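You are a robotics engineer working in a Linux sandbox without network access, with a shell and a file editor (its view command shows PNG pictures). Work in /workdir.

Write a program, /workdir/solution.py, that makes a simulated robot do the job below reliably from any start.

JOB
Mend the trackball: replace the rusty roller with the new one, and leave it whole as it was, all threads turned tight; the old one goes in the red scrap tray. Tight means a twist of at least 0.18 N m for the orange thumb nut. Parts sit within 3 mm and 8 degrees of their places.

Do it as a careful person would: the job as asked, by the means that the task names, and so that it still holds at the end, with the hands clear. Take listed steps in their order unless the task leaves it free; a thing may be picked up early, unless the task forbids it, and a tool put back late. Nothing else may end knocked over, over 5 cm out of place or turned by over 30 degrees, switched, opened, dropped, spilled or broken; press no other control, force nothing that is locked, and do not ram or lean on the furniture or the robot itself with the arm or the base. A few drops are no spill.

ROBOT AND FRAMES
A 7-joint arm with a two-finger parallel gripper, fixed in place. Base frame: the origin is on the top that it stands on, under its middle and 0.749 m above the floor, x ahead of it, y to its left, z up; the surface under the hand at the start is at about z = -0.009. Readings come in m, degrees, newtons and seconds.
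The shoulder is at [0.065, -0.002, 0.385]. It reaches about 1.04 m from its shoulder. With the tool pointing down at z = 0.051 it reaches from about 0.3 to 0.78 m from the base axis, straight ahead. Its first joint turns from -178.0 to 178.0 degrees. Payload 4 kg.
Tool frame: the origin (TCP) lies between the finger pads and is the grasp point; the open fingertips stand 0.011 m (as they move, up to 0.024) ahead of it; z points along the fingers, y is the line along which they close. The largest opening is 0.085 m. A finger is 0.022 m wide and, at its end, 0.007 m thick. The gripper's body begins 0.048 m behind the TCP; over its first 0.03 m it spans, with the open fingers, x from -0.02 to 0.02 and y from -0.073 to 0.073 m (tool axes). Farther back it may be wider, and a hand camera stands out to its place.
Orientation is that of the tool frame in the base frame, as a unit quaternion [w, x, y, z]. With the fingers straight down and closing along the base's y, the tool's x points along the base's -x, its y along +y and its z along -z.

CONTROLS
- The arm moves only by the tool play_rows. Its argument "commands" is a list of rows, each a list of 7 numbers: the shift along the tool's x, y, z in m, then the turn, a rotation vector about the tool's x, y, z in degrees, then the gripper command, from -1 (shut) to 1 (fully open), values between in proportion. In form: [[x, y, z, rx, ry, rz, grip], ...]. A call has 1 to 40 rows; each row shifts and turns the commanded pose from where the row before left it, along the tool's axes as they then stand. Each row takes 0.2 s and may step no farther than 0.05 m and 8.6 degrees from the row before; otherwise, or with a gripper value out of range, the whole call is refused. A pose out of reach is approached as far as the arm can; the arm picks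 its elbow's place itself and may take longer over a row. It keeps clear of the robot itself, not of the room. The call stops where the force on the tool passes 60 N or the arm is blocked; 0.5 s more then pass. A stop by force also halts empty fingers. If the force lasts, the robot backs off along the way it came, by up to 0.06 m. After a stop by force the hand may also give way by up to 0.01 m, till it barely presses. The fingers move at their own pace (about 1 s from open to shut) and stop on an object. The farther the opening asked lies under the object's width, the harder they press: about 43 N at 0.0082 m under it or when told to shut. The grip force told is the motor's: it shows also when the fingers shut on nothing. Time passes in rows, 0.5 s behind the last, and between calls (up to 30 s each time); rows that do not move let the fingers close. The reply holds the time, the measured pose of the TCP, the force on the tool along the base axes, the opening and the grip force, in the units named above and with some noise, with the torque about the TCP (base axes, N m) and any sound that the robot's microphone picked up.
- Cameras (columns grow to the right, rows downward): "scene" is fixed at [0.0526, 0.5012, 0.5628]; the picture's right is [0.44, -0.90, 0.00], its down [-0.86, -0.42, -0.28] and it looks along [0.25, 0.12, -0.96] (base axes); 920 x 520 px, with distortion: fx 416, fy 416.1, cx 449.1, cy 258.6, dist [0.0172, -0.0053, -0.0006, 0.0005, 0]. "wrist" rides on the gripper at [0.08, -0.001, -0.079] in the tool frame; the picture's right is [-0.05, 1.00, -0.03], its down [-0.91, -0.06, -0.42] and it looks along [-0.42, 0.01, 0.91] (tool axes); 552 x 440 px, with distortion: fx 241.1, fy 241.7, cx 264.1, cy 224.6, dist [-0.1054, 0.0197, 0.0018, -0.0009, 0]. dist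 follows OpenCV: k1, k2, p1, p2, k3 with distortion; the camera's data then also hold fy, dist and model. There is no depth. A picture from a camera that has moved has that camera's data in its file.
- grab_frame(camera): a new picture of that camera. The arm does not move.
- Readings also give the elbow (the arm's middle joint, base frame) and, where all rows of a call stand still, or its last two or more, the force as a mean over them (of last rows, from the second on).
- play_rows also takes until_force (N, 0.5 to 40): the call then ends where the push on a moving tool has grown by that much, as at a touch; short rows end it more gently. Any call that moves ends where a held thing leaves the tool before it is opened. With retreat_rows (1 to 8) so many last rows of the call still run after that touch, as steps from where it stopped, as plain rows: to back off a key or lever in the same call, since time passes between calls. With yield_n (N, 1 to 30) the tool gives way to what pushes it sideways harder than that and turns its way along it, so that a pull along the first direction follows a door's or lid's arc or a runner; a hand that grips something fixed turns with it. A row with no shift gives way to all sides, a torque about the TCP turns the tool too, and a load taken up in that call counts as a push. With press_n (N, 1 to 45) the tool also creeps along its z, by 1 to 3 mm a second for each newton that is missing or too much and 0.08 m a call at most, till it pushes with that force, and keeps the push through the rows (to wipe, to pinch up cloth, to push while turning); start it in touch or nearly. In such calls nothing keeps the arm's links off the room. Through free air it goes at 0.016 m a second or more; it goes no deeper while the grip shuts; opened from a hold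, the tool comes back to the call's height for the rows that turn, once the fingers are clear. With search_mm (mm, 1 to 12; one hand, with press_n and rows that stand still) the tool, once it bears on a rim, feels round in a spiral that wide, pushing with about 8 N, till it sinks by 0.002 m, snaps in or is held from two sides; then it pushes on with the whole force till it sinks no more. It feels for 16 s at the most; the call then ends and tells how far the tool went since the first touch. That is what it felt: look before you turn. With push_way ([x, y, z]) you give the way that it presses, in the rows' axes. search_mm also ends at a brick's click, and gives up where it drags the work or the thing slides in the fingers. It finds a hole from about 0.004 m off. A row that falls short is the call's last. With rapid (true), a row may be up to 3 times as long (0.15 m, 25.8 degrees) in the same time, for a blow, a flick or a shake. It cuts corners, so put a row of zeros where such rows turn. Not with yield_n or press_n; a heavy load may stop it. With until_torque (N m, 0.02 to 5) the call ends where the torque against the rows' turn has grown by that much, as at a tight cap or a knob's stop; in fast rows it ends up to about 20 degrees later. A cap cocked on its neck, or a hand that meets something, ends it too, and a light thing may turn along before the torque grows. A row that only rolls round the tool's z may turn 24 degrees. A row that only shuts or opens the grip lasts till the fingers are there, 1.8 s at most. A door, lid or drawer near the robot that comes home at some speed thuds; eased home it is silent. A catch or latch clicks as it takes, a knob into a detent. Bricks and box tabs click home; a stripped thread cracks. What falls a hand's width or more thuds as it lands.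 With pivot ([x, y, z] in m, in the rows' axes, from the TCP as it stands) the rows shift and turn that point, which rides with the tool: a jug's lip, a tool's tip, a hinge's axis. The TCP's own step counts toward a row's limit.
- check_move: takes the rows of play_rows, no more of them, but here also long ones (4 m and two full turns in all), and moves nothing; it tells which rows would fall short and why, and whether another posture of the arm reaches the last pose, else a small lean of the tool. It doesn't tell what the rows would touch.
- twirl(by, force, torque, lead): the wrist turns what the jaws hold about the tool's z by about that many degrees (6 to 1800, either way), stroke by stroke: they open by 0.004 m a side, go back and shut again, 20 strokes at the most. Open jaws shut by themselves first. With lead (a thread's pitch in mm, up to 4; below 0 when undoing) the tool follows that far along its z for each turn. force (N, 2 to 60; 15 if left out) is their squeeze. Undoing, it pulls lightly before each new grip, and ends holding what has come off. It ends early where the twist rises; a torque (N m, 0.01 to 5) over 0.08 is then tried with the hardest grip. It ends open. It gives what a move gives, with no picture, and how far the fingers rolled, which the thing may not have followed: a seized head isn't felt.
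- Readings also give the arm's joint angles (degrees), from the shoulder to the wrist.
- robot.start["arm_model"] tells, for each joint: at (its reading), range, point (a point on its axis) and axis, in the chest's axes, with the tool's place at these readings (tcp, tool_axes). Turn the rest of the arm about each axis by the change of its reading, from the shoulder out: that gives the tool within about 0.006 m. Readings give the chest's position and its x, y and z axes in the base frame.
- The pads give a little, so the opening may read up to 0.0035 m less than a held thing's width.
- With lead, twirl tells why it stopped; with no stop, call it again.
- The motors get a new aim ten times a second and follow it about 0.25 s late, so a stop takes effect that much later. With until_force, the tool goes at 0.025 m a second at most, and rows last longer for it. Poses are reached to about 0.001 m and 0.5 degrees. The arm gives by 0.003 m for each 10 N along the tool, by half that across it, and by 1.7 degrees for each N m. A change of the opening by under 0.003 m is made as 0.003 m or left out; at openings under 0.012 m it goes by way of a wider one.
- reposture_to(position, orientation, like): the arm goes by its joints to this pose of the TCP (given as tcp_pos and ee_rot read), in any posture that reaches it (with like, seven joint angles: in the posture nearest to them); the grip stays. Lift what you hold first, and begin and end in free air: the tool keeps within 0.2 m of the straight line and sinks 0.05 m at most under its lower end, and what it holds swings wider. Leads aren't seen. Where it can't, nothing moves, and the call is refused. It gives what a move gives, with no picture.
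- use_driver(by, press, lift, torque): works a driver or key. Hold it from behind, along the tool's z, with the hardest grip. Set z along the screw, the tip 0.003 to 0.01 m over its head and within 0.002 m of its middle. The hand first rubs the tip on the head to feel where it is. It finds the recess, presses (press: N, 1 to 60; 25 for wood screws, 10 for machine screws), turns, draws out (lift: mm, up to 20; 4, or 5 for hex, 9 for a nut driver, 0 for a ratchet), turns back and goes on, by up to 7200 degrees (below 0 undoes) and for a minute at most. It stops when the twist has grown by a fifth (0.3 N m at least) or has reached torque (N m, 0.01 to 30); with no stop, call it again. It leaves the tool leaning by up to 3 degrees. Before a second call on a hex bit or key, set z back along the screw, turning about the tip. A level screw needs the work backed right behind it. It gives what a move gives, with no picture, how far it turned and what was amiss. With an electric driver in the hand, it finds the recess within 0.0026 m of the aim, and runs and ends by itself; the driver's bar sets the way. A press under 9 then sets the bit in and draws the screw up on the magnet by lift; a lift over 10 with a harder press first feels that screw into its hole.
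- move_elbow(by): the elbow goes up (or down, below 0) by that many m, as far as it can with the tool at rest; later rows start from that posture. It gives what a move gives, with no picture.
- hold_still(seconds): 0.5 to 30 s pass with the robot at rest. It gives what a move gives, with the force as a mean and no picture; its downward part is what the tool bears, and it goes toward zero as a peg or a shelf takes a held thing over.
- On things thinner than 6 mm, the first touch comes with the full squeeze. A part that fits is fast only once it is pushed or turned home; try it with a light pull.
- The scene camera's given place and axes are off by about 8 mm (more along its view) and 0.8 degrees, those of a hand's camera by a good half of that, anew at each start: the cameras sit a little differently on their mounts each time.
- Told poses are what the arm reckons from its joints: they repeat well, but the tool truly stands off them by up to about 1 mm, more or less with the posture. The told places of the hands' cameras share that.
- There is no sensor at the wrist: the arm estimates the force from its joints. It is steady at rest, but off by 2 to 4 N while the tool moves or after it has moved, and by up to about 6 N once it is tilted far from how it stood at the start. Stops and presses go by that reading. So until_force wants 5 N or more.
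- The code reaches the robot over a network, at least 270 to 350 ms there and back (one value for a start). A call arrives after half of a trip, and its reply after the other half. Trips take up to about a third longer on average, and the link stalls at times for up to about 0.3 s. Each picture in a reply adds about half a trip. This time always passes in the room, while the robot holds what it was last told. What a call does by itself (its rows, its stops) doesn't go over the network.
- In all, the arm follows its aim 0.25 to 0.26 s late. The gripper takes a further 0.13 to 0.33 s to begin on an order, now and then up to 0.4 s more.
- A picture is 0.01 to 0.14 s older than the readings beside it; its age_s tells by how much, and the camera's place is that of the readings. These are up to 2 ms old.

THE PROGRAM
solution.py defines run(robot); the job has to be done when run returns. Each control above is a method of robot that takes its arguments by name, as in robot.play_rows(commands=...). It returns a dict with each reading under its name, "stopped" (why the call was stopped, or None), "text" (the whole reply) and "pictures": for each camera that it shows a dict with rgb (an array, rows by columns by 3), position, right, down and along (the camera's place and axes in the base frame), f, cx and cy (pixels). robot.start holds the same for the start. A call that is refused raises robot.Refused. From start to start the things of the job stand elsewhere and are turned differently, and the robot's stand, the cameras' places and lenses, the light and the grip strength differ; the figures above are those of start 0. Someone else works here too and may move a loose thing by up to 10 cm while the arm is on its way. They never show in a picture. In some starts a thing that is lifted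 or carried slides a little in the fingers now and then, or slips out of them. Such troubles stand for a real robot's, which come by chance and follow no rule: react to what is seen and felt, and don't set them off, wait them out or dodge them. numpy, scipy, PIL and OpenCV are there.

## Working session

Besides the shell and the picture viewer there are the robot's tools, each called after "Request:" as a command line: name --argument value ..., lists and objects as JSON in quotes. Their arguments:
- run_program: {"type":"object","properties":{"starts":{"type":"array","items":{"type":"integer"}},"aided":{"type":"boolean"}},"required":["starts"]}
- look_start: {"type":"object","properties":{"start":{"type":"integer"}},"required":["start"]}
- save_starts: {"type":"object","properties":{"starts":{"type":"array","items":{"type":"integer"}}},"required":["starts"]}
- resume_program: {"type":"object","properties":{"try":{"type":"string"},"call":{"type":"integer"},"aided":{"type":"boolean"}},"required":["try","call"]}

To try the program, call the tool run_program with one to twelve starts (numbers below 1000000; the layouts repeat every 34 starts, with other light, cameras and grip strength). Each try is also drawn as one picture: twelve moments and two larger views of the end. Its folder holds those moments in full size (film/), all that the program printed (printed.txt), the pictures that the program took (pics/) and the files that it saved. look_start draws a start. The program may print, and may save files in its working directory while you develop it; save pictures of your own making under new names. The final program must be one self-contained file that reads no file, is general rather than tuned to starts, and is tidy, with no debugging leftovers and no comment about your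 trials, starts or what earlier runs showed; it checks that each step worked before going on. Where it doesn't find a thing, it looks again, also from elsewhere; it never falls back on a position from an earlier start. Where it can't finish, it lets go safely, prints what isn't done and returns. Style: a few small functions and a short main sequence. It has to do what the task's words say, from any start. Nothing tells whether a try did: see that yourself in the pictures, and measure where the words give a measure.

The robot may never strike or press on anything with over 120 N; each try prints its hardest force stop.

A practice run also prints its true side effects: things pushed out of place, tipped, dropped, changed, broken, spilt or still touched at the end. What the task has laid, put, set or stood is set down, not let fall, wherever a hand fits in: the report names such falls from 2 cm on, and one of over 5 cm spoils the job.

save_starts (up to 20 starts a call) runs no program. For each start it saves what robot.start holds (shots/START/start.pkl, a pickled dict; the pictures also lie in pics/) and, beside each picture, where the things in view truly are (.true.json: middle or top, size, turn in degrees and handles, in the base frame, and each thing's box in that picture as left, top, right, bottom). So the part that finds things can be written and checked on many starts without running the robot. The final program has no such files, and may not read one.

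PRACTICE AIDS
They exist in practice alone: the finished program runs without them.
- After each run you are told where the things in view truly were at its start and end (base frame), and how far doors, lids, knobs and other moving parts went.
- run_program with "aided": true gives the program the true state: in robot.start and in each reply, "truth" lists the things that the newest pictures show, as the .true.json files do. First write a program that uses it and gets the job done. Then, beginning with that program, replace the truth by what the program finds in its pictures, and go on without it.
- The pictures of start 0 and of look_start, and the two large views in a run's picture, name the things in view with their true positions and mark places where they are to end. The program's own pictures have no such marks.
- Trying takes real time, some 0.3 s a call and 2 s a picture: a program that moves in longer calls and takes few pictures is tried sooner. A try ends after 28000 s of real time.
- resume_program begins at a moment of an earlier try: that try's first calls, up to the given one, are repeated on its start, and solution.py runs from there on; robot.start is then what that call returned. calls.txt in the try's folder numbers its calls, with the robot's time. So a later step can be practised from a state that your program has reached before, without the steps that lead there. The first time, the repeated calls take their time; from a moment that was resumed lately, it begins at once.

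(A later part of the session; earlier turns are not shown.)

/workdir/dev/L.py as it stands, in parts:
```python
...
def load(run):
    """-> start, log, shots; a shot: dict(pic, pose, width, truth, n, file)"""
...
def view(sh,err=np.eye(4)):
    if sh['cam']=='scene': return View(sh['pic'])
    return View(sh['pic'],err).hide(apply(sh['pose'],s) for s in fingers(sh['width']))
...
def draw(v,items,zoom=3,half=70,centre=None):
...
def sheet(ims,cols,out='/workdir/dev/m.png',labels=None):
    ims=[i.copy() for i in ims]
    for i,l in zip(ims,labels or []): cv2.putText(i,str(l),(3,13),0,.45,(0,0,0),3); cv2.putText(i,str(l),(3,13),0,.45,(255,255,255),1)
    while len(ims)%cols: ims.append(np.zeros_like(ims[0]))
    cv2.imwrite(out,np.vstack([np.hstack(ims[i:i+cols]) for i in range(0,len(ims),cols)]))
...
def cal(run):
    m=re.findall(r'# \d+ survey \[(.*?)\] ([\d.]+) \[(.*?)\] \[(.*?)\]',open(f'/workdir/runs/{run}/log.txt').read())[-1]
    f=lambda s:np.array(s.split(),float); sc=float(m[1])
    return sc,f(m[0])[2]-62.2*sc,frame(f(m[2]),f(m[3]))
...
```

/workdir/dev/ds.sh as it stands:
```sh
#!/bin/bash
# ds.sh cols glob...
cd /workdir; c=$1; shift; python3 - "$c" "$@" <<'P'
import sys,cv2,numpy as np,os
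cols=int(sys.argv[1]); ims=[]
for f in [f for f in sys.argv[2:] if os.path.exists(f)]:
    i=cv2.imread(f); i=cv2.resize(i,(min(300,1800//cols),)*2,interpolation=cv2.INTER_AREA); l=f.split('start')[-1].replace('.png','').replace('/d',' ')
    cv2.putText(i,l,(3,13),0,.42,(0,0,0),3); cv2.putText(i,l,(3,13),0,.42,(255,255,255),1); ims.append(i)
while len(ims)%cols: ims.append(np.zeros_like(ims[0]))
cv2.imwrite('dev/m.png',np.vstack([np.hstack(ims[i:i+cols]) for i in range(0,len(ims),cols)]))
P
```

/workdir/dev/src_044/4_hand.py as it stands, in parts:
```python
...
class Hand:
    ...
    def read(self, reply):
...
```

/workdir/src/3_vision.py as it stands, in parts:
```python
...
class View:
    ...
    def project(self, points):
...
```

View /workdir/dev/m.png

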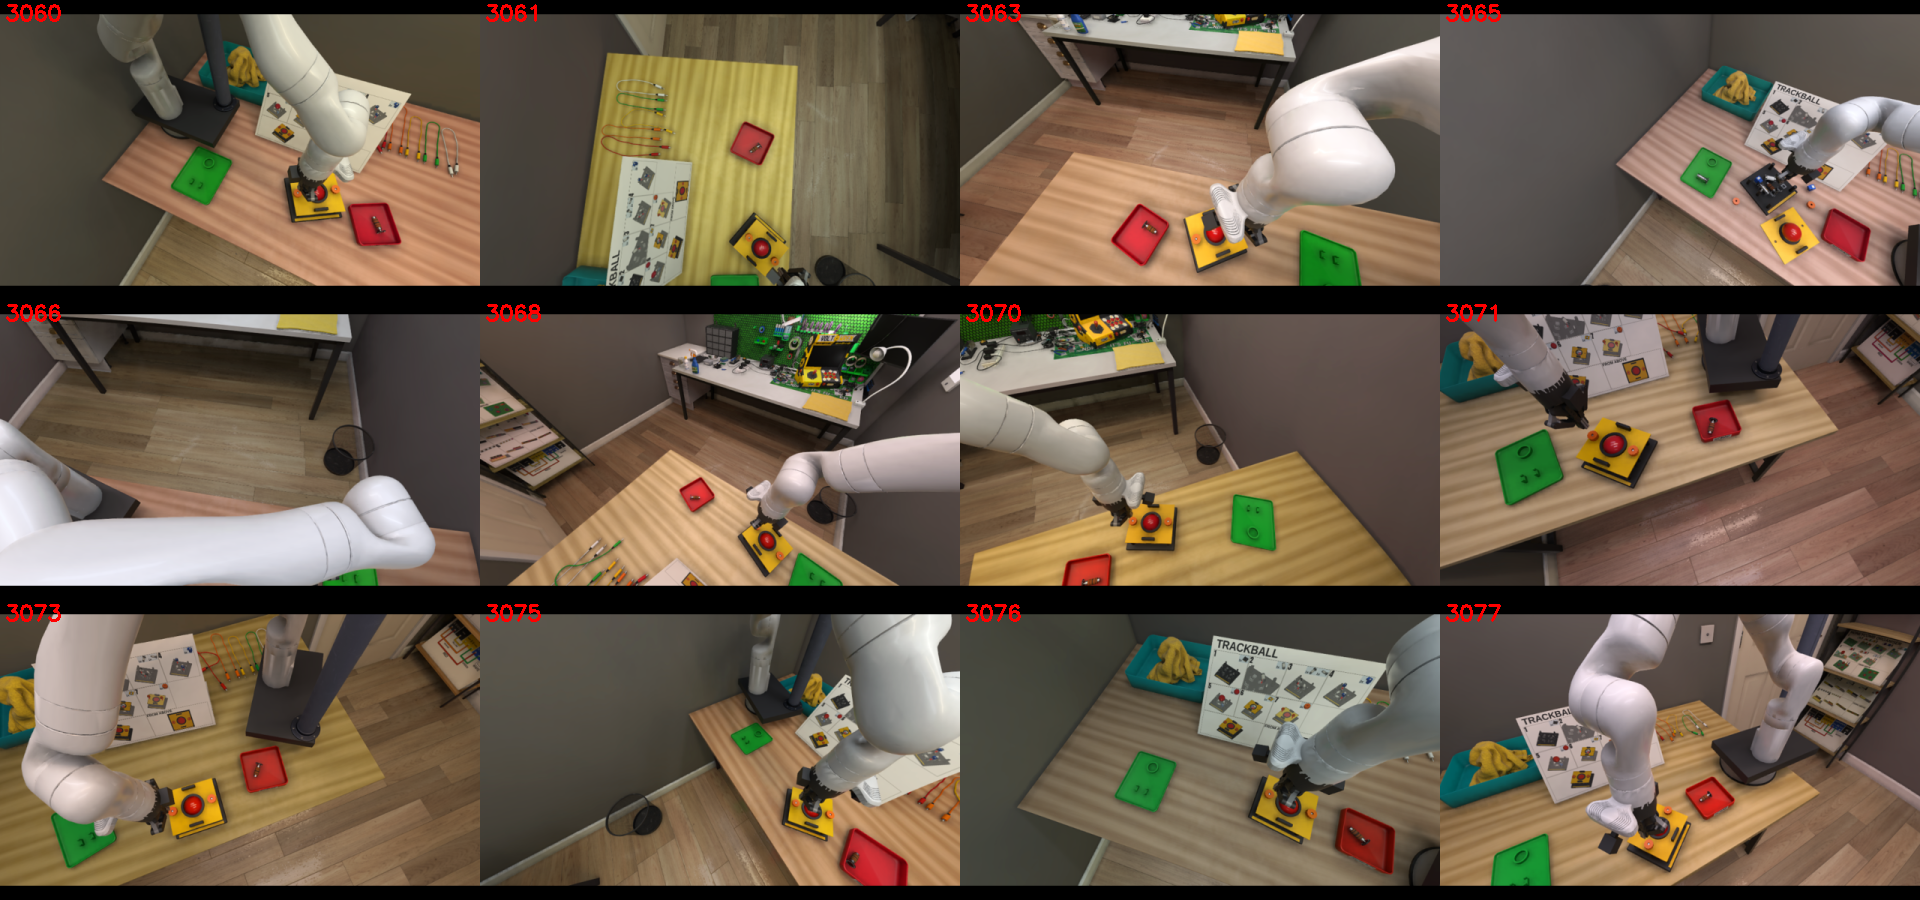

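```bash
cd /workdir && for d in runs/045_*; do echo == $d; grep -n -A60 INJECT $d/log.txt | grep '  #' | cut -c1-170 | head -24; done; ls runs/045_start3060 | head -60
```

```text
== runs/045_start3060
236:  # 172 INJECT rusty roller [([-7.0, 13.0, 25.0], 24)] 
237-  # 172 STEP _drop rusty roller 
242-  # 176 hunt rusty roller 0.69 at [121.8, 580.9, 63.1] y32 err [6.8, 0.9, 47.1] dy177 tilt24
247-  # 180 inspect rusty roller 0.4 up [0.12 0.   0.99] at [118.1, 574.8, 22.7] y-53 err [3.1, -5.2, 6.7] dy92 tilt24
248-  # 180 inspect rusty roller 0.5 up [0.12 0.   0.99] at [121.5, 584.8, 15.0] y34 err [6.5, 4.8, -1.0] dy179 tilt24
249-  # 180 hunt rusty roller 0.49 at [91.8, 386.6, 15.1] y68 err [-23.2, -193.4, -0.9] dy-147 tilt24
254-  # 184 inspect rusty roller 0.17 up [0.12 0.   0.99] at [89.4, 379.9, 5.8] y114 err [-25.6, -200.1, -10.2] dy-101 tilt24
255-  # 184 inspect rusty roller 0.29 up [0.12 0.   0.99] at [90.6, 380.1, 3.7] y106 err [-24.4, -199.9, -12.3] dy-109 tilt24
258-  # 186 hunt rusty roller 0.56 at [61.6, 450.2, 47.1] y-139 err [-53.4, -129.8, 31.1] dy6 tilt24
263-  # 190 inspect rusty roller 0.23 up [0.12 0.   0.99] at [116.3, 500.7, 5.7] y-151 err [1.3, -79.3, -10.3] dy-6 tilt24
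264-  # 190 inspect rusty roller 0.24 up [0.12 0.   0.99] at [54.9, 442.4, 1.2] y41 err [-60.1, -137.6, -14.8] dy-174 tilt24
265-  # 190 hunt rusty roller 0.52 at [261.7, 367.9, 1.1] y31 err [146.7, -212.1, -14.9] dy176 tilt24
270-  # 194 inspect rusty roller 0.24 up [0.12 0.   0.99] at [233.5, 391.2, -4.1] y-158 err [118.5, -188.8, -20.1] dy-13 tilt24
271-  # 194 inspect rusty roller 0.09 up [0.12 0.   0.99] at [230.6, 417.7, 32.2] y104 err [115.6, -162.3, 16.2] dy-111 tilt24
274-  # 196 hunt rusty roller 0.46 at [203.9, 437.4, 15.1] y-127 err [88.9, -142.6, -0.9] dy18 tilt24
279-  # 200 inspect rusty roller 0.3 up [0.12 0.   0.99] at [206.2, 443.3, 8.7] y124 err [91.2, -136.7, -7.3] dy-91 tilt24
280-  # 200 inspect rusty roller 0.14 up [0.12 0.   0.99] at [227.6, 417.2, 17.1] y170 err [112.6, -162.8, 1.1] dy-45 tilt24
281-  # 200 hunt rusty roller 0.4 at [236.3, 401.9, 1.1] y-140 err [121.3, -178.1, -14.9] dy5 tilt24
286-  # 204 inspect rusty roller 0.22 up [0.12 0.   0.99] at [194.6, 468.7, -2.4] y-148 err [79.6, -111.3, -18.4] dy-3 tilt24
287-  # 204 inspect rusty roller 0.15 up [0.67 0.05 0.74] at [230.7, 420.0, 19.0] y-11 err [115.7, -160.0, 3.0] dy134 tilt24
290-  # 206 hunt rusty roller 0.75 at [98.4, 569.0, 63.1] y-52 err [-16.6, -11.0, 47.1] dy93 tilt24
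295-  # 210 inspect rusty roller 0.24 up [0.12 0.   0.99] at [135.6, 575.7, 18.8] y-146 err [20.6, -4.3, 2.8] dy-1 tilt24
296-  # 210 inspect rusty roller 0.55 up [0.12 0.   0.99] at [122.7, 586.1, 16.4] y36 err [7.7, 6.1, 0.4] dy-179 tilt24
486:  # 331 INJECT rusty roller [([-108.0, -88.0, 10.0], 90)] 
== runs/045_start3065
237:  # 173 INJECT rusty roller [([14.0, -114.0, 10.0], 45)] 
238-  # 173 STEP _drop rusty roller 
243-  # 177 hunt rusty roller 0.75 at [54.7, -447.6, 5.2] y-46 err [5.7, -6.6, 0.2] dy179 tilt45
248-  # 181 inspect rusty roller 0.66 up [0.12 0.   0.99] at [49.7, -442.0, 6.0] y136 err [0.7, -1.0, 1.0] dy1 tilt45
249-  # 181 pull_clear [17.0, 1.0, 149.0] 
250-  # 181 handiest rusty roller 17 lean 10 roll 46 
257-  # 187 TROUBLE a move ended early (stopped in row 6: the held thing left the tool; the commanded pose is now the measured one) 
258-  # 187 STEP _drop rusty roller 
263-  # 191 hunt rusty roller 0.75 at [51.6, -450.0, 5.2] y6 err [-0.4, -1.0, 0.2] dy-0 tilt161
268-  # 195 inspect rusty roller 0.65 up [0.12 0.   0.99] at [52.0, -449.3, 6.0] y6 err [-0.0, -0.3, 1.0] dy0 tilt161
269-  # 195 pull_clear [120.0, 2.0, 185.0] 
274-  # 199 spot_for 36 
275-  # 199 handiest rusty roller 2 lean 1 roll -83 
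280-  # 203 handiest rusty roller 1 lean 1 roll 4 
283-  # 205 grasp rusty roller [-0.  -0.   0.8] [-0.  0.  0.] 0.55 0.49 at [166.1, -566.6, 125.6] y105 err [0.1, -0.6, 0.6] dy1 tilt157
286-  # 207 lower rusty roller [ 0.4 -0.5 16.4] 
287-  # 207 TROUBLE something lies where the rusty roller was to be set down 
288-  # 207 STEP _drop rusty roller 
292-  # 210 handiest rusty roller 120 lean 10 roll -81 
295-  # 212 spot rusty roller 0.45 at [112.6, -422.8, 6.0] y-125 err [-54.4, 147.2, 1.0] dy129 tilt156
315:  # 227 INJECT rusty roller [([74.0, -152.0, 10.0], 16)] 
316-  # 227 STEP _drop rusty roller 
321-  # 231 hunt rusty roller 0.75 at [17.2, -381.8, 19.2] y42 err [9.2, 1.2, 14.2] dy178 tilt16
326-  # 235 inspect rusty roller 0.6 up [0.12 0.   0.99] at [8.2, -382.2, 5.9] y-137 err [0.2, 0.8, 0.9] dy-1 tilt16
== runs/045_start3068
261:  # 190 INJECT rusty roller [([-111.0, -114.0, 11.0], 41)] 
262-  # 190 STEP _drop rusty roller 
267-  # 194 hunt rusty roller 0.61 at [285.4, 115.6, 4.1] y-122 err [-5.6, -9.4, -0.9] dy176 tilt41
272-  # 198 inspect rusty roller 0.51 up [0.12 0.   0.99] at [290.6, 125.4, 4.8] y62 err [-0.4, 0.4, -0.2] dy-0 tilt41
273-  # 198 pull_clear [152.0, 166.0, 9.0] 
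278-  # 202 spot_for 41 
279-  # 202 handiest rusty roller 9 lean 4 roll -56 
284-  # 206 handiest rusty roller 4 lean 4 roll 4 
287-  # 208 grasp rusty roller [ 0.   0.  -2.3] [ 0. -0.  0.] 0.12 0.43 at [175.6, 343.4, 131.1] y165 err [-3.4, 1.4, 2.1] dy0 tilt40
290-  # 210 lower rusty roller [-0.1  0.1  4.4] 
296-  # 215 handiest rusty roller 2 lean 1 roll -86 
299-  # 217 spot rusty roller 0.65 at [178.2, 341.5, 4.1] y164 err [0.2, -0.5, -0.9] dy-1 tilt40
300-  # 217 handiest rusty roller 2 lean 1 roll -86 
307-  # 223 TROUBLE a move ended early (stopped in row 6: the held thing left the tool; the commanded pose is now the measured one) 
308-  # 223 STEP _drop rusty roller 
313-  # 227 hunt rusty roller 0.75 at [212.3, 334.4, 32.1] y168 err [-2.7, 3.4, 27.1] dy0 tilt36
318-  # 231 inspect rusty roller 0.59 up [0.12 0.   0.99] at [214.8, 330.7, 5.2] y167 err [-0.2, -0.3, 0.2] dy-1 tilt36
319-  # 231 pull_clear [105.0, 2.0, 176.0] 
320-  # 231 handiest rusty roller 2 lean 1 roll -78 
351:  # 255 INJECT rusty roller [([8.0, -7.0, 25.0], 121)] 
352-  # 255 STEP _drop rusty roller 
357-  # 259 hunt rusty roller 0.7 at [333.6, 274.1, 4.1] y-168 err [-6.4, -2.9, -14.9] dy-180 tilt121
362-  # 263 inspect rusty roller 0.38 up [0.12 0.   0.99] at [331.4, 274.6, 20.1] y-167 err [-8.6, -2.4, 1.1] dy-179 tilt121
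363-  # 263 inspect rusty roller 0.56 up [0.12 0.   0.99] at [337.9, 276.8, 18.3] y12 err [-2.1, -0.2, -0.7] dy0 tilt121
== runs/045_start3071
253:  # 189 INJECT rusty roller [([7.0, -10.0, 26.0], 168)] 
254-  # 189 STEP _drop rusty roller 
259-  # 193 hunt rusty roller 0.69 at [398.6, 371.4, 15.6] y52 err [-2.4, 0.4, -1.4] dy10 tilt168
264-  # 197 inspect rusty roller 0.26 up [0.12 0.   0.99] at [428.8, 297.4, 49.1] y97 err [27.8, -73.6, 32.1] dy55 tilt168
265-  # 197 inspect rusty roller 0.55 up [0.12 0.   0.99] at [400.1, 370.4, 17.4] y42 err [-0.9, -0.6, 0.4] dy-0 tilt168
266-  # 197 pull_clear [179.0, 169.0, 227.0] 
267-  # 197 handiest rusty roller 179 lean 1 roll -6 
271-  # 200 TROUBLE something is in the way at the rusty roller 
272-  # 200 STEP _drop rusty roller 
277-  # 204 hunt rusty roller 0.69 at [493.3, 277.5, 63.6] y-122 err [92.3, -93.5, 46.6] dy-164 tilt168
282-  # 208 inspect rusty roller 0.26 up [0.12 0.   0.99] at [421.9, 270.0, 6.3] y-23 err [20.9, -101.0, -10.7] dy-65 tilt168
283-  # 208 inspect rusty roller 0.31 up [0.12 0.   0.99] at [514.2, 257.2, 12.9] y-153 err [113.2, -113.8, -4.1] dy165 tilt168
284-  # 208 hunt rusty roller 0.57 at [402.5, 370.1, 1.6] y41 err [1.5, -0.9, -15.4] dy-1 tilt168
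289-  # 212 inspect rusty roller 0.38 up [0.12 0.   0.99] at [395.1, 365.4, 16.9] y-134 err [-5.9, -5.6, -0.1] dy-176 tilt168
290-  # 212 inspect rusty roller 0.52 up [0.12 0.   0.99] at [400.5, 370.8, 16.1] y43 err [-0.5, -0.2, -0.9] dy1 tilt168
291-  # 212 pull_clear [266.0, 238.0, 228.0] 
292-  # 212 handiest rusty roller 266 lean 1 roll -5 
297-  # 216 TROUBLE something is in the way at the rusty roller 
298-  # 216 STEP _drop rusty roller 
303-  # 220 hunt rusty roller 0.69 at [498.3, 279.6, 63.6] y16 err [97.3, -91.4, 46.6] dy-26 tilt168
308-  # 224 inspect rusty roller 0.28 up [0.12 0.   0.99] at [421.5, 269.9, 5.4] y-24 err [20.5, -101.1, -11.6] dy-66 tilt168
309-  # 224 inspect rusty roller 0.34 up [0.12 0.   0.99] at [513.3, 259.6, 6.1] y-179 err [112.3, -111.4, -10.9] dy139 tilt168
310-  # 224 hunt rusty roller 0.63 at [393.6, 366.2, 29.6] y-137 err [-7.4, -4.8, 12.6] dy-179 tilt168
== runs/045_start3073
237:  # 173 INJECT rusty roller [([4.0, -16.0, 24.0], 98)] 
238-  # 173 STEP _drop rusty roller 
243-  # 177 hunt rusty roller 0.7 at [214.3, 455.3, 49.2] y-74 err [-3.7, -7.7, 32.2] dy-180 tilt98
248-  # 181 inspect rusty roller 0.23 up [0.12 0.   0.99] at [133.0, 471.8, -5.2] y-7 err [-85.0, 8.8, -22.2] dy-113 tilt98
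249-  # 181 inspect rusty roller 0.64 up [0.12 0.   0.99] at [217.6, 461.0, 16.3] y105 err [-0.4, -2.0, -0.7] dy-1 tilt98
250-  # 181 pull_clear [184.0, 182.0, 234.0] 
251-  # 181 handiest rusty roller 184 lean 1 roll 34 
255-  # 184 TROUBLE something is in the way at the rusty roller 
256-  # 184 STEP _drop rusty roller 
261-  # 188 hunt rusty roller 0.75 at [215.6, 461.5, 17.2] y111 err [-2.4, -1.5, 0.2] dy5 tilt98
266-  # 192 inspect rusty roller 0.33 up [0.12 0.   0.99] at [219.7, 453.9, 16.7] y-70 err [1.7, -9.1, -0.3] dy-176 tilt98
267-  # 192 inspect rusty roller 0.62 up [0.12 0.   0.99] at [217.5, 460.7, 16.2] y106 err [-0.5, -2.3, -0.8] dy0 tilt98
268-  # 192 pull_clear [260.0, 242.0, 233.0] 
269-  # 192 handiest rusty roller 260 lean 1 roll 35 
273-  # 195 TROUBLE something is in the way at the rusty roller 
274-  # 195 STEP _drop rusty roller 
279-  # 199 hunt rusty roller 0.75 at [217.4, 460.5, 3.2] y110 err [-0.6, -2.5, -13.8] dy4 tilt98
284-  # 203 inspect rusty roller 0.35 up [0.12 0.   0.99] at [219.0, 455.5, 17.3] y-73 err [1.0, -7.5, 0.3] dy-179 tilt98
285-  # 203 inspect rusty roller 0.65 up [0.12 0.   0.99] at [217.4, 460.7, 15.3] y106 err [-0.6, -2.3, -1.7] dy-0 tilt98
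286-  # 203 pull_clear [262.0, 247.0, 234.0] 
287-  # 203 handiest rusty roller 262 lean 1 roll 35 
294-  # 209 TROUBLE something is in the way at the rusty roller 
295-  # 209 STEP _drop rusty roller 
== runs/045_start3076
249:  # 185 INJECT rusty roller [([14.0, -3.0, 22.0], 8)] 
250-  # 185 STEP _drop rusty roller 
255-  # 189 hunt rusty roller 0.75 at [153.8, -406.3, 33.9] y95 err [0.8, -0.3, 14.9] dy20 tilt8
260-  # 193 inspect rusty roller 0.31 up [0.12 0.   0.99] at [152.9, -406.8, 21.2] y81 err [-0.1, -0.8, 2.2] dy6 tilt8
261-  # 193 inspect rusty roller 0.66 up [ 0.35 -0.    0.94] at [152.9, -406.6, 21.8] y80 err [-0.1, -0.6, 2.8] dy5 tilt8
262-  # 193 pull_clear [240.0, 219.0, 274.0] 
263-  # 193 handiest rusty roller 240 lean 9 roll -20 
267-  # 196 TROUBLE something is in the way at the rusty roller 
268-  # 196 STEP _drop rusty roller 
273-  # 200 hunt rusty roller 0.69 at [33.6, -366.1, 67.9] y-175 err [-119.4, 39.9, 48.9] dy110 tilt8
278-  # 204 inspect rusty roller 0.2 up [0.12 0.   0.99] at [62.6, -295.1, -3.5] y-156 err [-90.4, 110.9, -22.5] dy129 tilt8
279-  # 204 inspect rusty roller 0.34 up [0.12 0.   0.99] at [25.4, -428.2, 5.9] y2 err [-127.6, -22.2, -13.1] dy-73 tilt8
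280-  # 204 hunt rusty roller 0.69 at [46.8, -424.1, 67.9] y109 err [-106.2, -18.1, 48.9] dy34 tilt8
285-  # 208 inspect rusty roller 0.24 up [0.12 0.   0.99] at [-8.7, -506.4, -5.1] y119 err [-161.7, -100.4, -24.1] dy44 tilt8
286-  # 208 inspect rusty roller 0.33 up [0.12 0.   0.99] at [18.1, -430.8, 6.7] y149 err [-134.9, -24.8, -12.3] dy74 tilt8
289-  # 210 hunt rusty roller 0.75 at [149.2, -414.5, 19.9] y-112 err [-3.8, -8.5, 0.9] dy173 tilt8
294-  # 214 inspect rusty roller 0.29 up [0.12 0.   0.99] at [153.1, -406.3, 20.7] y81 err [0.1, -0.3, 1.7] dy6 tilt8
295-  # 214 inspect rusty roller 0.64 up [ 0.41 -0.    0.91] at [153.0, -406.5, 22.5] y81 err [-0.0, -0.5, 3.5] dy6 tilt8
296-  # 214 pull_clear [259.0, 237.0, 281.0] 
297-  # 214 handiest rusty roller 259 lean 0 roll -22 
301-  # 217 TROUBLE something is in the way at the rusty roller 
302-  # 217 STEP _drop rusty roller 
307-  # 221 hunt rusty roller 0.75 at [154.6, -405.9, 51.9] y81 err [1.6, 0.1, 32.9] dy6 tilt8
calls.txt
d001_seek_trackball.png
d003_seek_trackball.png
d018_seek_scraptray.png
d018_seek_sparestray.png
d021_spot_trackball.png
d051_grasp_thumbnut.png
d060_spot_trackball.png
d090_grasp_thumbnut.png
d099_spot_trackball.png
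d106_grasp_cover.png
d114_spot_trackball.png
d117_spot_trackball.png
d124_spot_cover.png
d126_grasp_ball.png
d134_spot_trackball.png
d137_spot_newroller.png
d139_spot_newroller.png
d145_spot_trackball.png
d154_grasp_sensor.png
d163_spot_trackball.png
d176_hunt_rustyroller.png
d180_hunt_rustyroller.png
d180_inspect_rustyroller.png
d184_inspect_rustyroller.png
d186_hunt_rustyroller.png
d190_hunt_rustyroller.png
d190_inspect_rustyroller.png
d194_inspect_rustyroller.png
d196_hunt_rustyroller.png
d200_hunt_rustyroller.png
d200_inspect_rustyroller.png
d204_inspect_rustyroller.png
d206_hunt_rustyroller.png
d210_inspect_rustyroller.png
d221_spot_rustyroller.png
d223_hunt_rustyroller.png
d227_inspect_rustyroller.png
d235_hunt_rustyroller.png
d239_hunt_rustyroller.png
d239_inspect_rustyroller.png
d243_inspect_rustyroller.png
d246_hunt_rustyroller.png
d250_inspect_rustyroller.png
d257_hunt_rustyroller.png
d261_inspect_rustyroller.png
d268_hunt_rustyroller.png
d272_inspect_rustyroller.png
d279_hunt_rustyroller.png
d283_inspect_rustyroller.png
d290_hunt_rustyroller.png
d294_inspect_rustyroller.png
d303_hunt_rustyroller.png
d307_inspect_rustyroller.png
d313_grasp_rustyroller.png
d322_spot_rustyroller.png
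d335_hunt_rustyroller.png
d339_inspect_rustyroller.png
d352_hunt_rustyroller.png
d356_hunt_rustyroller.png
```

```bash
cd /workdir && dev/ds.sh 3 runs/045_start3060/d180_inspect_rustyroller.png runs/045_start3068/d263_inspect_rustyroller.png runs/045_start3071/d197_inspect_rustyroller.png runs/045_start3073/d181_inspect_rustyroller.png runs/045_start3076/d193_inspect_rustyroller.png; cat dev/tail.py; cat dev/replay.py; cat dev/L.py; ls runs/045_start3060/pics | head -40 | tail -12
```

```text
# ---- development logging
import pickle as _pk, time as _tm
_run = run
class _Spy:
    def __init__(s, r): s.r = r; s.start = r.start; s.Refused = r.Refused; s.n = 0; s.log = []; s.f = open("log.txt", "w")
    def __getattr__(s, name):
        def call(**kw):
            import inspect
            who = '<'.join(f.function for f in inspect.stack(0)[1:7] if f.function not in ('follow', 'run', '<module>', 'go', 'stand'))
            o = getattr(s.r, name)(**kw); s.n += 1
            s.log.append((name, kw, {k: ({c: {a: b for a, b in p.items() if a != 'rgb'} for c, p in v.items()} if k == 'pictures' else v) for k, v in o.items()}))
            opt = {k: v for k, v in kw.items() if k != 'commands'}
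            if 'tcp_pos' in o:
                ex = [l[:90] for l in o['text'].split('\n') if not l.startswith(('chest', 'elbow', 'ee_rot', 'joint', 't:', 'tcp', 'wrist', 'mean', 'gr'))]
                print(s.n, 't%.0f' % o['t'], who, len(kw.get('commands', [])), opt or '', np.round(np.multiply(o['tcp_pos'], 1e3), 1).tolist(), 'F', o.get('mean force', o['wrist_force']), 'T', o['wrist_torque'][2], 'w%.1f' % (o['gripper_width'] * 1e3), 'j', [round(x) for x in o['joint angles']], *ex, file=s.f, flush=True)
            else:
                print(s.n, who, opt, file=s.f, flush=True)
            return o
        return call
def run(robot):
    global SPY
    SPY = _Spy(robot); t0 = _tm.time(); c0 = _tm.process_time()
    try: _run(SPY)
    except Exception as e:
        import traceback; print('CRASH', repr(e), [(f.name, f.lineno) for f in traceback.extract_tb(e.__traceback__)[-4:]])
    finally:
        _pk.dump((robot.start, SPY.log), open("log.pkl", "wb"))
        print('calls', SPY.n, 'real %.0f' % (_tm.time() - t0), 'cpu %.0f' % (_tm.process_time() - c0))
def DBG(tag, *a):
    a = list(a); extra = ''
    if len(a) > 2 and isinstance(a[1], View):
        th, v, pose = a[:3]; a = [th.name] + a[3:]
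        old = a.pop() if np.shape(a[-1]) == (4, 4) else None
        px = v.project(apply(pose, corners_of(th.shape))); c = (px.min(0) + px.max(0)) / 2; half = min(np.ptp(px, axis=0).max() / 2 + 18, 300); z = 150 / half; o = c - half
        im = np.clip(v.rgb[:, :, ::-1], 0, 255).astype(np.uint8).copy(); im[v.clear == 0] = im[v.clear == 0] * .8 + [0, 25, 0]
        im = cv2.warpAffine(im, np.array([[z, 0, -o[0] * z], [0, z, -o[1] * z]]), (300, 300), flags=cv2.INTER_CUBIC)
        for P, col in ((old, (255, 255, 255)), (pose, (255, 255, 0))):
            if P is not None:
                for _, k in th.shape:
                    for p in v.outline(apply(P, k))[1]: cv2.circle(im, tuple(int(x) for x in np.round((p - o) * z)), 1, col, -1)
        for e in v.edges(th.shape, pose, 2)[0]: cv2.circle(im, tuple(int(x) for x in np.round((e[3:5] - o) * z)), 1, (255, 0, 255), -1)
        cv2.imwrite('d%03d_%s_%s.png' % (SPY.n, tag, th.name.replace(' ', '')), im)
        k = corners_of(ROLLER if 'roller' in th.name else th.shape); mid = apply(pose, (k.min(0) + k.max(0)) / 2)
        tr = [o for n, _, o in SPY.log if n == 'grab_frame'][-1].get('truth') or []
        tr = [t for t in tr if {'trackball': 'trackball base', 'ball': 'red ball'}.get(th.name, th.name) in t['name'] and 'centre' in t]
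        extra = 'at %s y%.0f' % (mid.round(1).tolist(), bearing(pose[:, 0]))
        if tr:
            t = min(tr, key=lambda t: norm(np.multiply(t['centre'], 1e3) - mid))
            extra += ' err %s dy%.0f tilt%s' % ((mid - np.multiply(t['centre'], 1e3)).round(1).tolist(), wrap(bearing(pose[:, 0]) - t['yaw']), t.get('tilt'))
    print('  #', SPY.n, tag, *a, extra, file=SPY.f, flush=True)
np.set_printoptions(suppress=True, legacy='1.25') if np.__version__ >= '2' else np.set_printoptions(suppress=True)

# ---- replay of a logged try up to a call
import glob as _gl, os as _os
class _Replay:
    def __init__(s, r):
        s.r = r; s.Refused = r.Refused; d = '/workdir/runs/' + REPLAY[0]
        s.start, log = _pk.load(open(d + '/log.pkl', 'rb'))
        files = sorted(_gl.glob(d + '/pics/*.png'), key=lambda f: int(_os.path.basename(f).split('_')[0]))
        s.files = files[-sum(n == 'grab_frame' for n, _, _ in log):]; s.log = log[:REPLAY[1]]
    def __getattr__(s, name):
        def call(**kw):
            if not s.log: return getattr(s.r, name)(**kw)
            if name == 'move_elbow' and s.log[0][0] != name: raise s.Refused('no')
            n, k, o = s.log.pop(0)
            assert n == name, (n, name, len(s.log))
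            if n == 'grab_frame': o['pictures'][k['camera']]['rgb'] = cv2.imread(s.files.pop(0))[:, :, ::-1]
            return o
        return call
_run2 = run
def run(robot): _run2(_Replay(robot))
import os; os.environ['OMP_NUM_THREADS']='1'
import pickle,json,time,glob,sys
exec(''.join(open(f).read() for f in sorted(glob.glob('/workdir/src/[0-9]*.py'))))
np.set_printoptions(precision=2,suppress=True,linewidth=170)
def load(run):
    """-> start, log, shots; a shot: dict(pic, pose, width, truth, n, file)"""
    d=glob.glob(f'/workdir/runs/{run}')[0]
    start,log=pickle.load(open(d+'/log.pkl','rb'))
    files=sorted([f for f in glob.glob(d+'/pics/*.png')],key=lambda f:int(os.path.basename(f).split('_')[0]))
    files=files[-sum(n=='grab_frame' for n,_,_ in log):]
    shots=[];last=start
    for i,(n,kw,o) in enumerate(log,1):
        if 'tcp_pos' in o: last=o
        if n=='grab_frame':
            f=files[len(shots)]; p=dict(o['pictures'][kw['camera']]); p['rgb']=cv2.imread(f)[:,:,::-1]
            P=frame(np.multiply(last['tcp_pos'],1e3)); P[:3,:3]=Rotation.from_quat(np.roll(last['ee_rot'],-1)).as_matrix()
            shots.append(dict(pic=p,pose=P,width=last['gripper_width']*1e3,truth=o.get('truth'),n=i,file=f,cam=kw['camera']))
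    return start,log,shots
def view(sh,err=np.eye(4)):
    if sh['cam']=='scene': return View(sh['pic'])
    return View(sh['pic'],err).hide(apply(sh['pose'],s) for s in fingers(sh['width']))
def true(sh,name):
    return [t for t in sh['truth'] if name in t['name']]
def draw(v,items,zoom=3,half=70,centre=None):
    im=np.clip(v.rgb[:,:,::-1],0,255).astype(np.uint8).copy(); im[v.clear==0]=im[v.clear==0]*.8+[45,15,0]
    if centre is None: centre=v.project(apply(items[0][1],np.vstack([c for _,c in items[0][0]]).mean(0)))
    o=centre-half
    im=cv2.warpAffine(im,np.array([[zoom,0,-o[0]*zoom],[0,zoom,-o[1]*zoom]],float),(int(2*half*zoom),)*2,flags=cv2.INTER_CUBIC)
    for shape,pose in items:
        for c,k in shape:
            for p in v.outline(apply(pose,k))[1]: cv2.circle(im,tuple(int(x) for x in np.round((p-o)*zoom)),1,(255,255,0),-1)
        for e in v.edges(shape,pose,2)[0]: cv2.circle(im,tuple(int(x) for x in np.round((e[3:5]-o)*zoom)),1,(255,0,255),-1)
    return im
def sheet(ims,cols,out='/workdir/dev/m.png',labels=None):
    ims=[i.copy() for i in ims]
    for i,l in zip(ims,labels or []): cv2.putText(i,str(l),(3,13),0,.45,(0,0,0),3); cv2.putText(i,str(l),(3,13),0,.45,(255,255,255),1)
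    while len(ims)%cols: ims.append(np.zeros_like(ims[0]))
    cv2.imwrite(out,np.vstack([np.hstack(ims[i:i+cols]) for i in range(0,len(ims),cols)]))
import re
def cal(run):
    m=re.findall(r'# \d+ survey \[(.*?)\] ([\d.]+) \[(.*?)\] \[(.*?)\]',open(f'/workdir/runs/{run}/log.txt').read())[-1]
    f=lambda s:np.array(s.split(),float); sc=float(m[1])
    return sc,f(m[0])[2]-62.2*sc,frame(f(m[2]),f(m[3]))
def marks(run,pat):
    return [int(m) for m in re.findall(r'# (\d+) '+pat,open(f'/workdir/runs/{run}/log.txt').read())]
def runs(p): return [os.path.basename(d) for d in sorted(glob.glob('/workdir/runs/'+p))]
class FH:
    def travel(s,*a): pass
def bench_at(run,n):
    st,log,shots=load(run); sc,tz,err=cal(run); T={}
    for _,_,o in log[:n]:
        for t in o.get('truth') or []:
            if 'centre' in t: T.setdefault(t['name'],[]); 
        for k in T:
            l=[t for t in o.get('truth') or [] if t['name']==k]
            if l and (len(l)>=len(T[k]) or k not in('orange thumb nut',)): T[k]=l
    b=Bench(FH()); b.scale,b.table=sc,tz
    P=lambda t:frame((*np.multiply(t['centre'][:2],1e3),tz),(0,0,t['yaw']))
    b.base.pose=P(T['trackball base'][0]); b.scrap_tray.pose=P(T['red scrap tray'][0]); b.spares_tray.pose=P(T['spares tray'][0])
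    b.add_part(THE_COVER).pose=P(T['trackball cover'][0]); b.add_part(THE_BALL).pose=frame(np.multiply(T['red ball'][0]['centre'],1e3))
    for t in T['orange thumb nut']: b.add_part(THUMB_NUT).pose=P(t)
    for seat in [IDLER_SEAT,ROLLER_SEATS[1]]: b.add_part(A_ROLLER,seat)
    hi=[s for s in shots if s['cam']=='wrist' and s['pose'][2,3]>250][:2]
    b.plan_spots([],[view(s,err) for s in hi])
    return b,shots,err
136_wrist.json
136_wrist.png
145_wrist.json
145_wrist.png
149_wrist.json
149_wrist.png
156_wrist.json
156_wrist.png
159_wrist.json
159_wrist.png
167_wrist.json
167_wrist.png
```

View /workdir/dev/m.png

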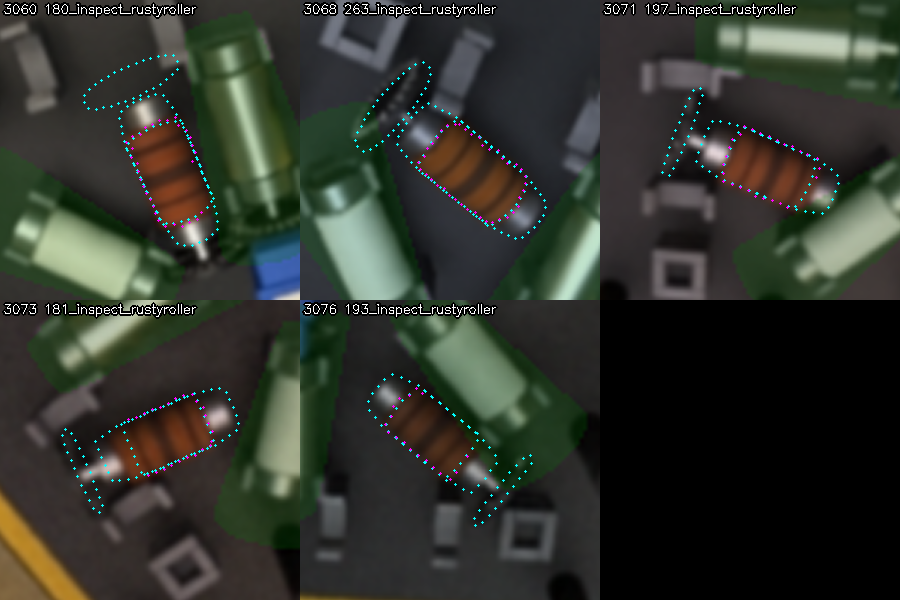

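```bash
cd /workdir && cat > dev/t_tight.py <<'P'
exec(open('/workdir/dev/L.py').read())
def DBG(*a): pass
cases=[('045_start3060',180),('045_start3068',263),('045_start3071',197),('045_start3073',181),('045_start3076',193)]
ims=[]
for run,n in cases:
    st,log,shots=load(run); sc,tz,err=cal(run)
    sh=[s for s in shots if s['n']<=n][-2:]
    T=sh[-1]['truth']
    for t in T:
        if 'roller' in t['name'] or 'base' in t['name']: print(run,t)
    r=[t for t in T if 'rusty' in t['name']][0]
    for s in sh:
        v=view(s,err); c=v.project(np.multiply(r['centre'],1e3))
        v.rgb=255*(v.rgb/255)**0.6
        ims.append(draw(v,[],zoom=2.5,half=75,centre=c))
sheet(ims,5)
P
python3 dev/t_tight.py | cut -c1-260
```

```text
045_start3060 {'name': 'trackball base', 'centre': [0.123, 0.592, 0.03], 'size': [0.168, 0.156, 0.079], 'yaw': 120.0, 'tilt': 0, 'foot_top_z': [-0.009, 0.07]}
045_start3060 {'name': 'new roller', 'centre': [0.247, 0.204, 0.012], 'size': [0.049, 0.027, 0.027], 'yaw': 89.0, 'tilt': 0, 'foot_top_z': [-0.002, 0.025]}
045_start3060 {'name': 'steel roller', 'centre': [0.135, 0.564, 0.024], 'size': [0.049, 0.027, 0.027], 'yaw': -150.0, 'tilt': 0, 'foot_top_z': [0.011, 0.038]}
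045_start3060 {'name': 'idler roller', 'centre': [0.093, 0.601, 0.024], 'size': [0.041, 0.017, 0.017], 'yaw': 75.0, 'tilt': 0, 'foot_top_z': [0.016, 0.033]}
045_start3060 {'name': 'rusty roller', 'centre': [0.115, 0.58, 0.016], 'size': [0.049, 0.027, 0.027], 'yaw': -145.0, 'tilt': 24, 'foot_top_z': [-0.005, 0.036]}
045_start3068 {'name': 'trackball base', 'centre': [0.329, 0.279, 0.032], 'size': [0.161, 0.149, 0.075], 'yaw': 31.0, 'tilt': 0, 'foot_top_z': [-0.006, 0.07]}
045_start3068 {'name': 'new roller', 'centre': [0.208, 0.122, 0.014], 'size': [0.047, 0.026, 0.026], 'yaw': 49.0, 'tilt': 0, 'foot_top_z': [0.002, 0.027]}
045_start3068 {'name': 'steel roller', 'centre': [0.301, 0.268, 0.027], 'size': [0.047, 0.026, 0.026], 'yaw': 121.0, 'tilt': 0, 'foot_top_z': [0.014, 0.039]}
045_start3068 {'name': 'idler roller', 'centre': [0.336, 0.308, 0.027], 'size': [0.039, 0.016, 0.016], 'yaw': -14.0, 'tilt': 0, 'foot_top_z': [0.019, 0.034]}
045_start3068 {'name': 'rusty roller', 'centre': [0.34, 0.277, 0.019], 'size': [0.047, 0.026, 0.026], 'yaw': 12.0, 'tilt': 121, 'foot_top_z': [-0.002, 0.039]}
045_start3071 {'name': 'trackball base', 'centre': [0.403, 0.359, 0.032], 'size': [0.173, 0.16, 0.081], 'yaw': 153.0, 'tilt': 0, 'foot_top_z': [-0.009, 0.072]}
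045_start3071 {'name': 'new roller', 'centre': [0.656, 0.405, 0.012], 'size': [0.051, 0.028, 0.028], 'yaw': -155.0, 'tilt': 0, 'foot_top_z': [-0.001, 0.026]}
045_start3071 {'name': 'steel roller', 'centre': [0.429, 0.341, 0.025], 'size': [0.051, 0.028, 0.028], 'yaw': -117.0, 'tilt': 0, 'foot_top_z': [0.012, 0.039]}
045_start3071 {'name': 'idler roller', 'centre': [0.373, 0.35, 0.026], 'size': [0.042, 0.017, 0.017], 'yaw': 107.0, 'tilt': 7, 'foot_top_z': [0.016, 0.035]}
045_start3071 {'name': 'rusty roller', 'centre': [0.401, 0.371, 0.017], 'size': [0.051, 0.028, 0.028], 'yaw': 42.0, 'tilt': 168, 'foot_top_z': [-0.002, 0.036]}
045_start3073 {'name': 'trackball base', 'centre': [0.23, 0.452, 0.03], 'size': [0.157, 0.145, 0.073], 'yaw': -151.0, 'tilt': 0, 'foot_top_z': [-0.006, 0.067]}
045_start3073 {'name': 'new roller', 'centre': [0.521, 0.601, 0.013], 'size': [0.046, 0.025, 0.025], 'yaw': -136.0, 'tilt': 0, 'foot_top_z': [0.001, 0.026]}
045_start3073 {'name': 'steel roller', 'centre': [0.256, 0.462, 0.025], 'size': [0.046, 0.025, 0.025], 'yaw': -62.0, 'tilt': 0, 'foot_top_z': [0.012, 0.037]}
045_start3073 {'name': 'idler roller', 'centre': [0.222, 0.424, 0.025], 'size': [0.038, 0.015, 0.015], 'yaw': 164.0, 'tilt': 0, 'foot_top_z': [0.017, 0.033]}
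045_start3073 {'name': 'rusty roller', 'centre': [0.218, 0.463, 0.017], 'size': [0.046, 0.025, 0.025], 'yaw': 106.0, 'tilt': 98, 'foot_top_z': [0.0, 0.034]}
045_start3076 {'name': 'trackball base', 'centre': [0.155, -0.42, 0.032], 'size': [0.151, 0.139, 0.071], 'yaw': 111.0, 'tilt': 0, 'foot_top_z': [-0.003, 0.067]}
045_start3076 {'name': 'new roller', 'centre': [0.436, -0.729, 0.015], 'size': [0.044, 0.024, 0.024], 'yaw': 120.0, 'tilt': 0, 'foot_top_z': [0.003, 0.027]}
045_start3076 {'name': 'steel roller', 'centre': [0.162, -0.447, 0.027], 'size': [0.044, 0.024, 0.024], 'yaw': -159.0, 'tilt': 0, 'foot_top_z': [0.015, 0.039]}
045_start3076 {'name': 'idler roller', 'centre': [0.13, -0.409, 0.027], 'size': [0.037, 0.015, 0.015], 'yaw': 66.0, 'tilt': 0, 'foot_top_z': [0.019, 0.034]}
045_start3076 {'name': 'rusty roller', 'centre': [0.153, -0.406, 0.019], 'size': [0.044, 0.024, 0.024], 'yaw': 75.0, 'tilt': 8, 'foot_top_z': [0.004, 0.035]}
```

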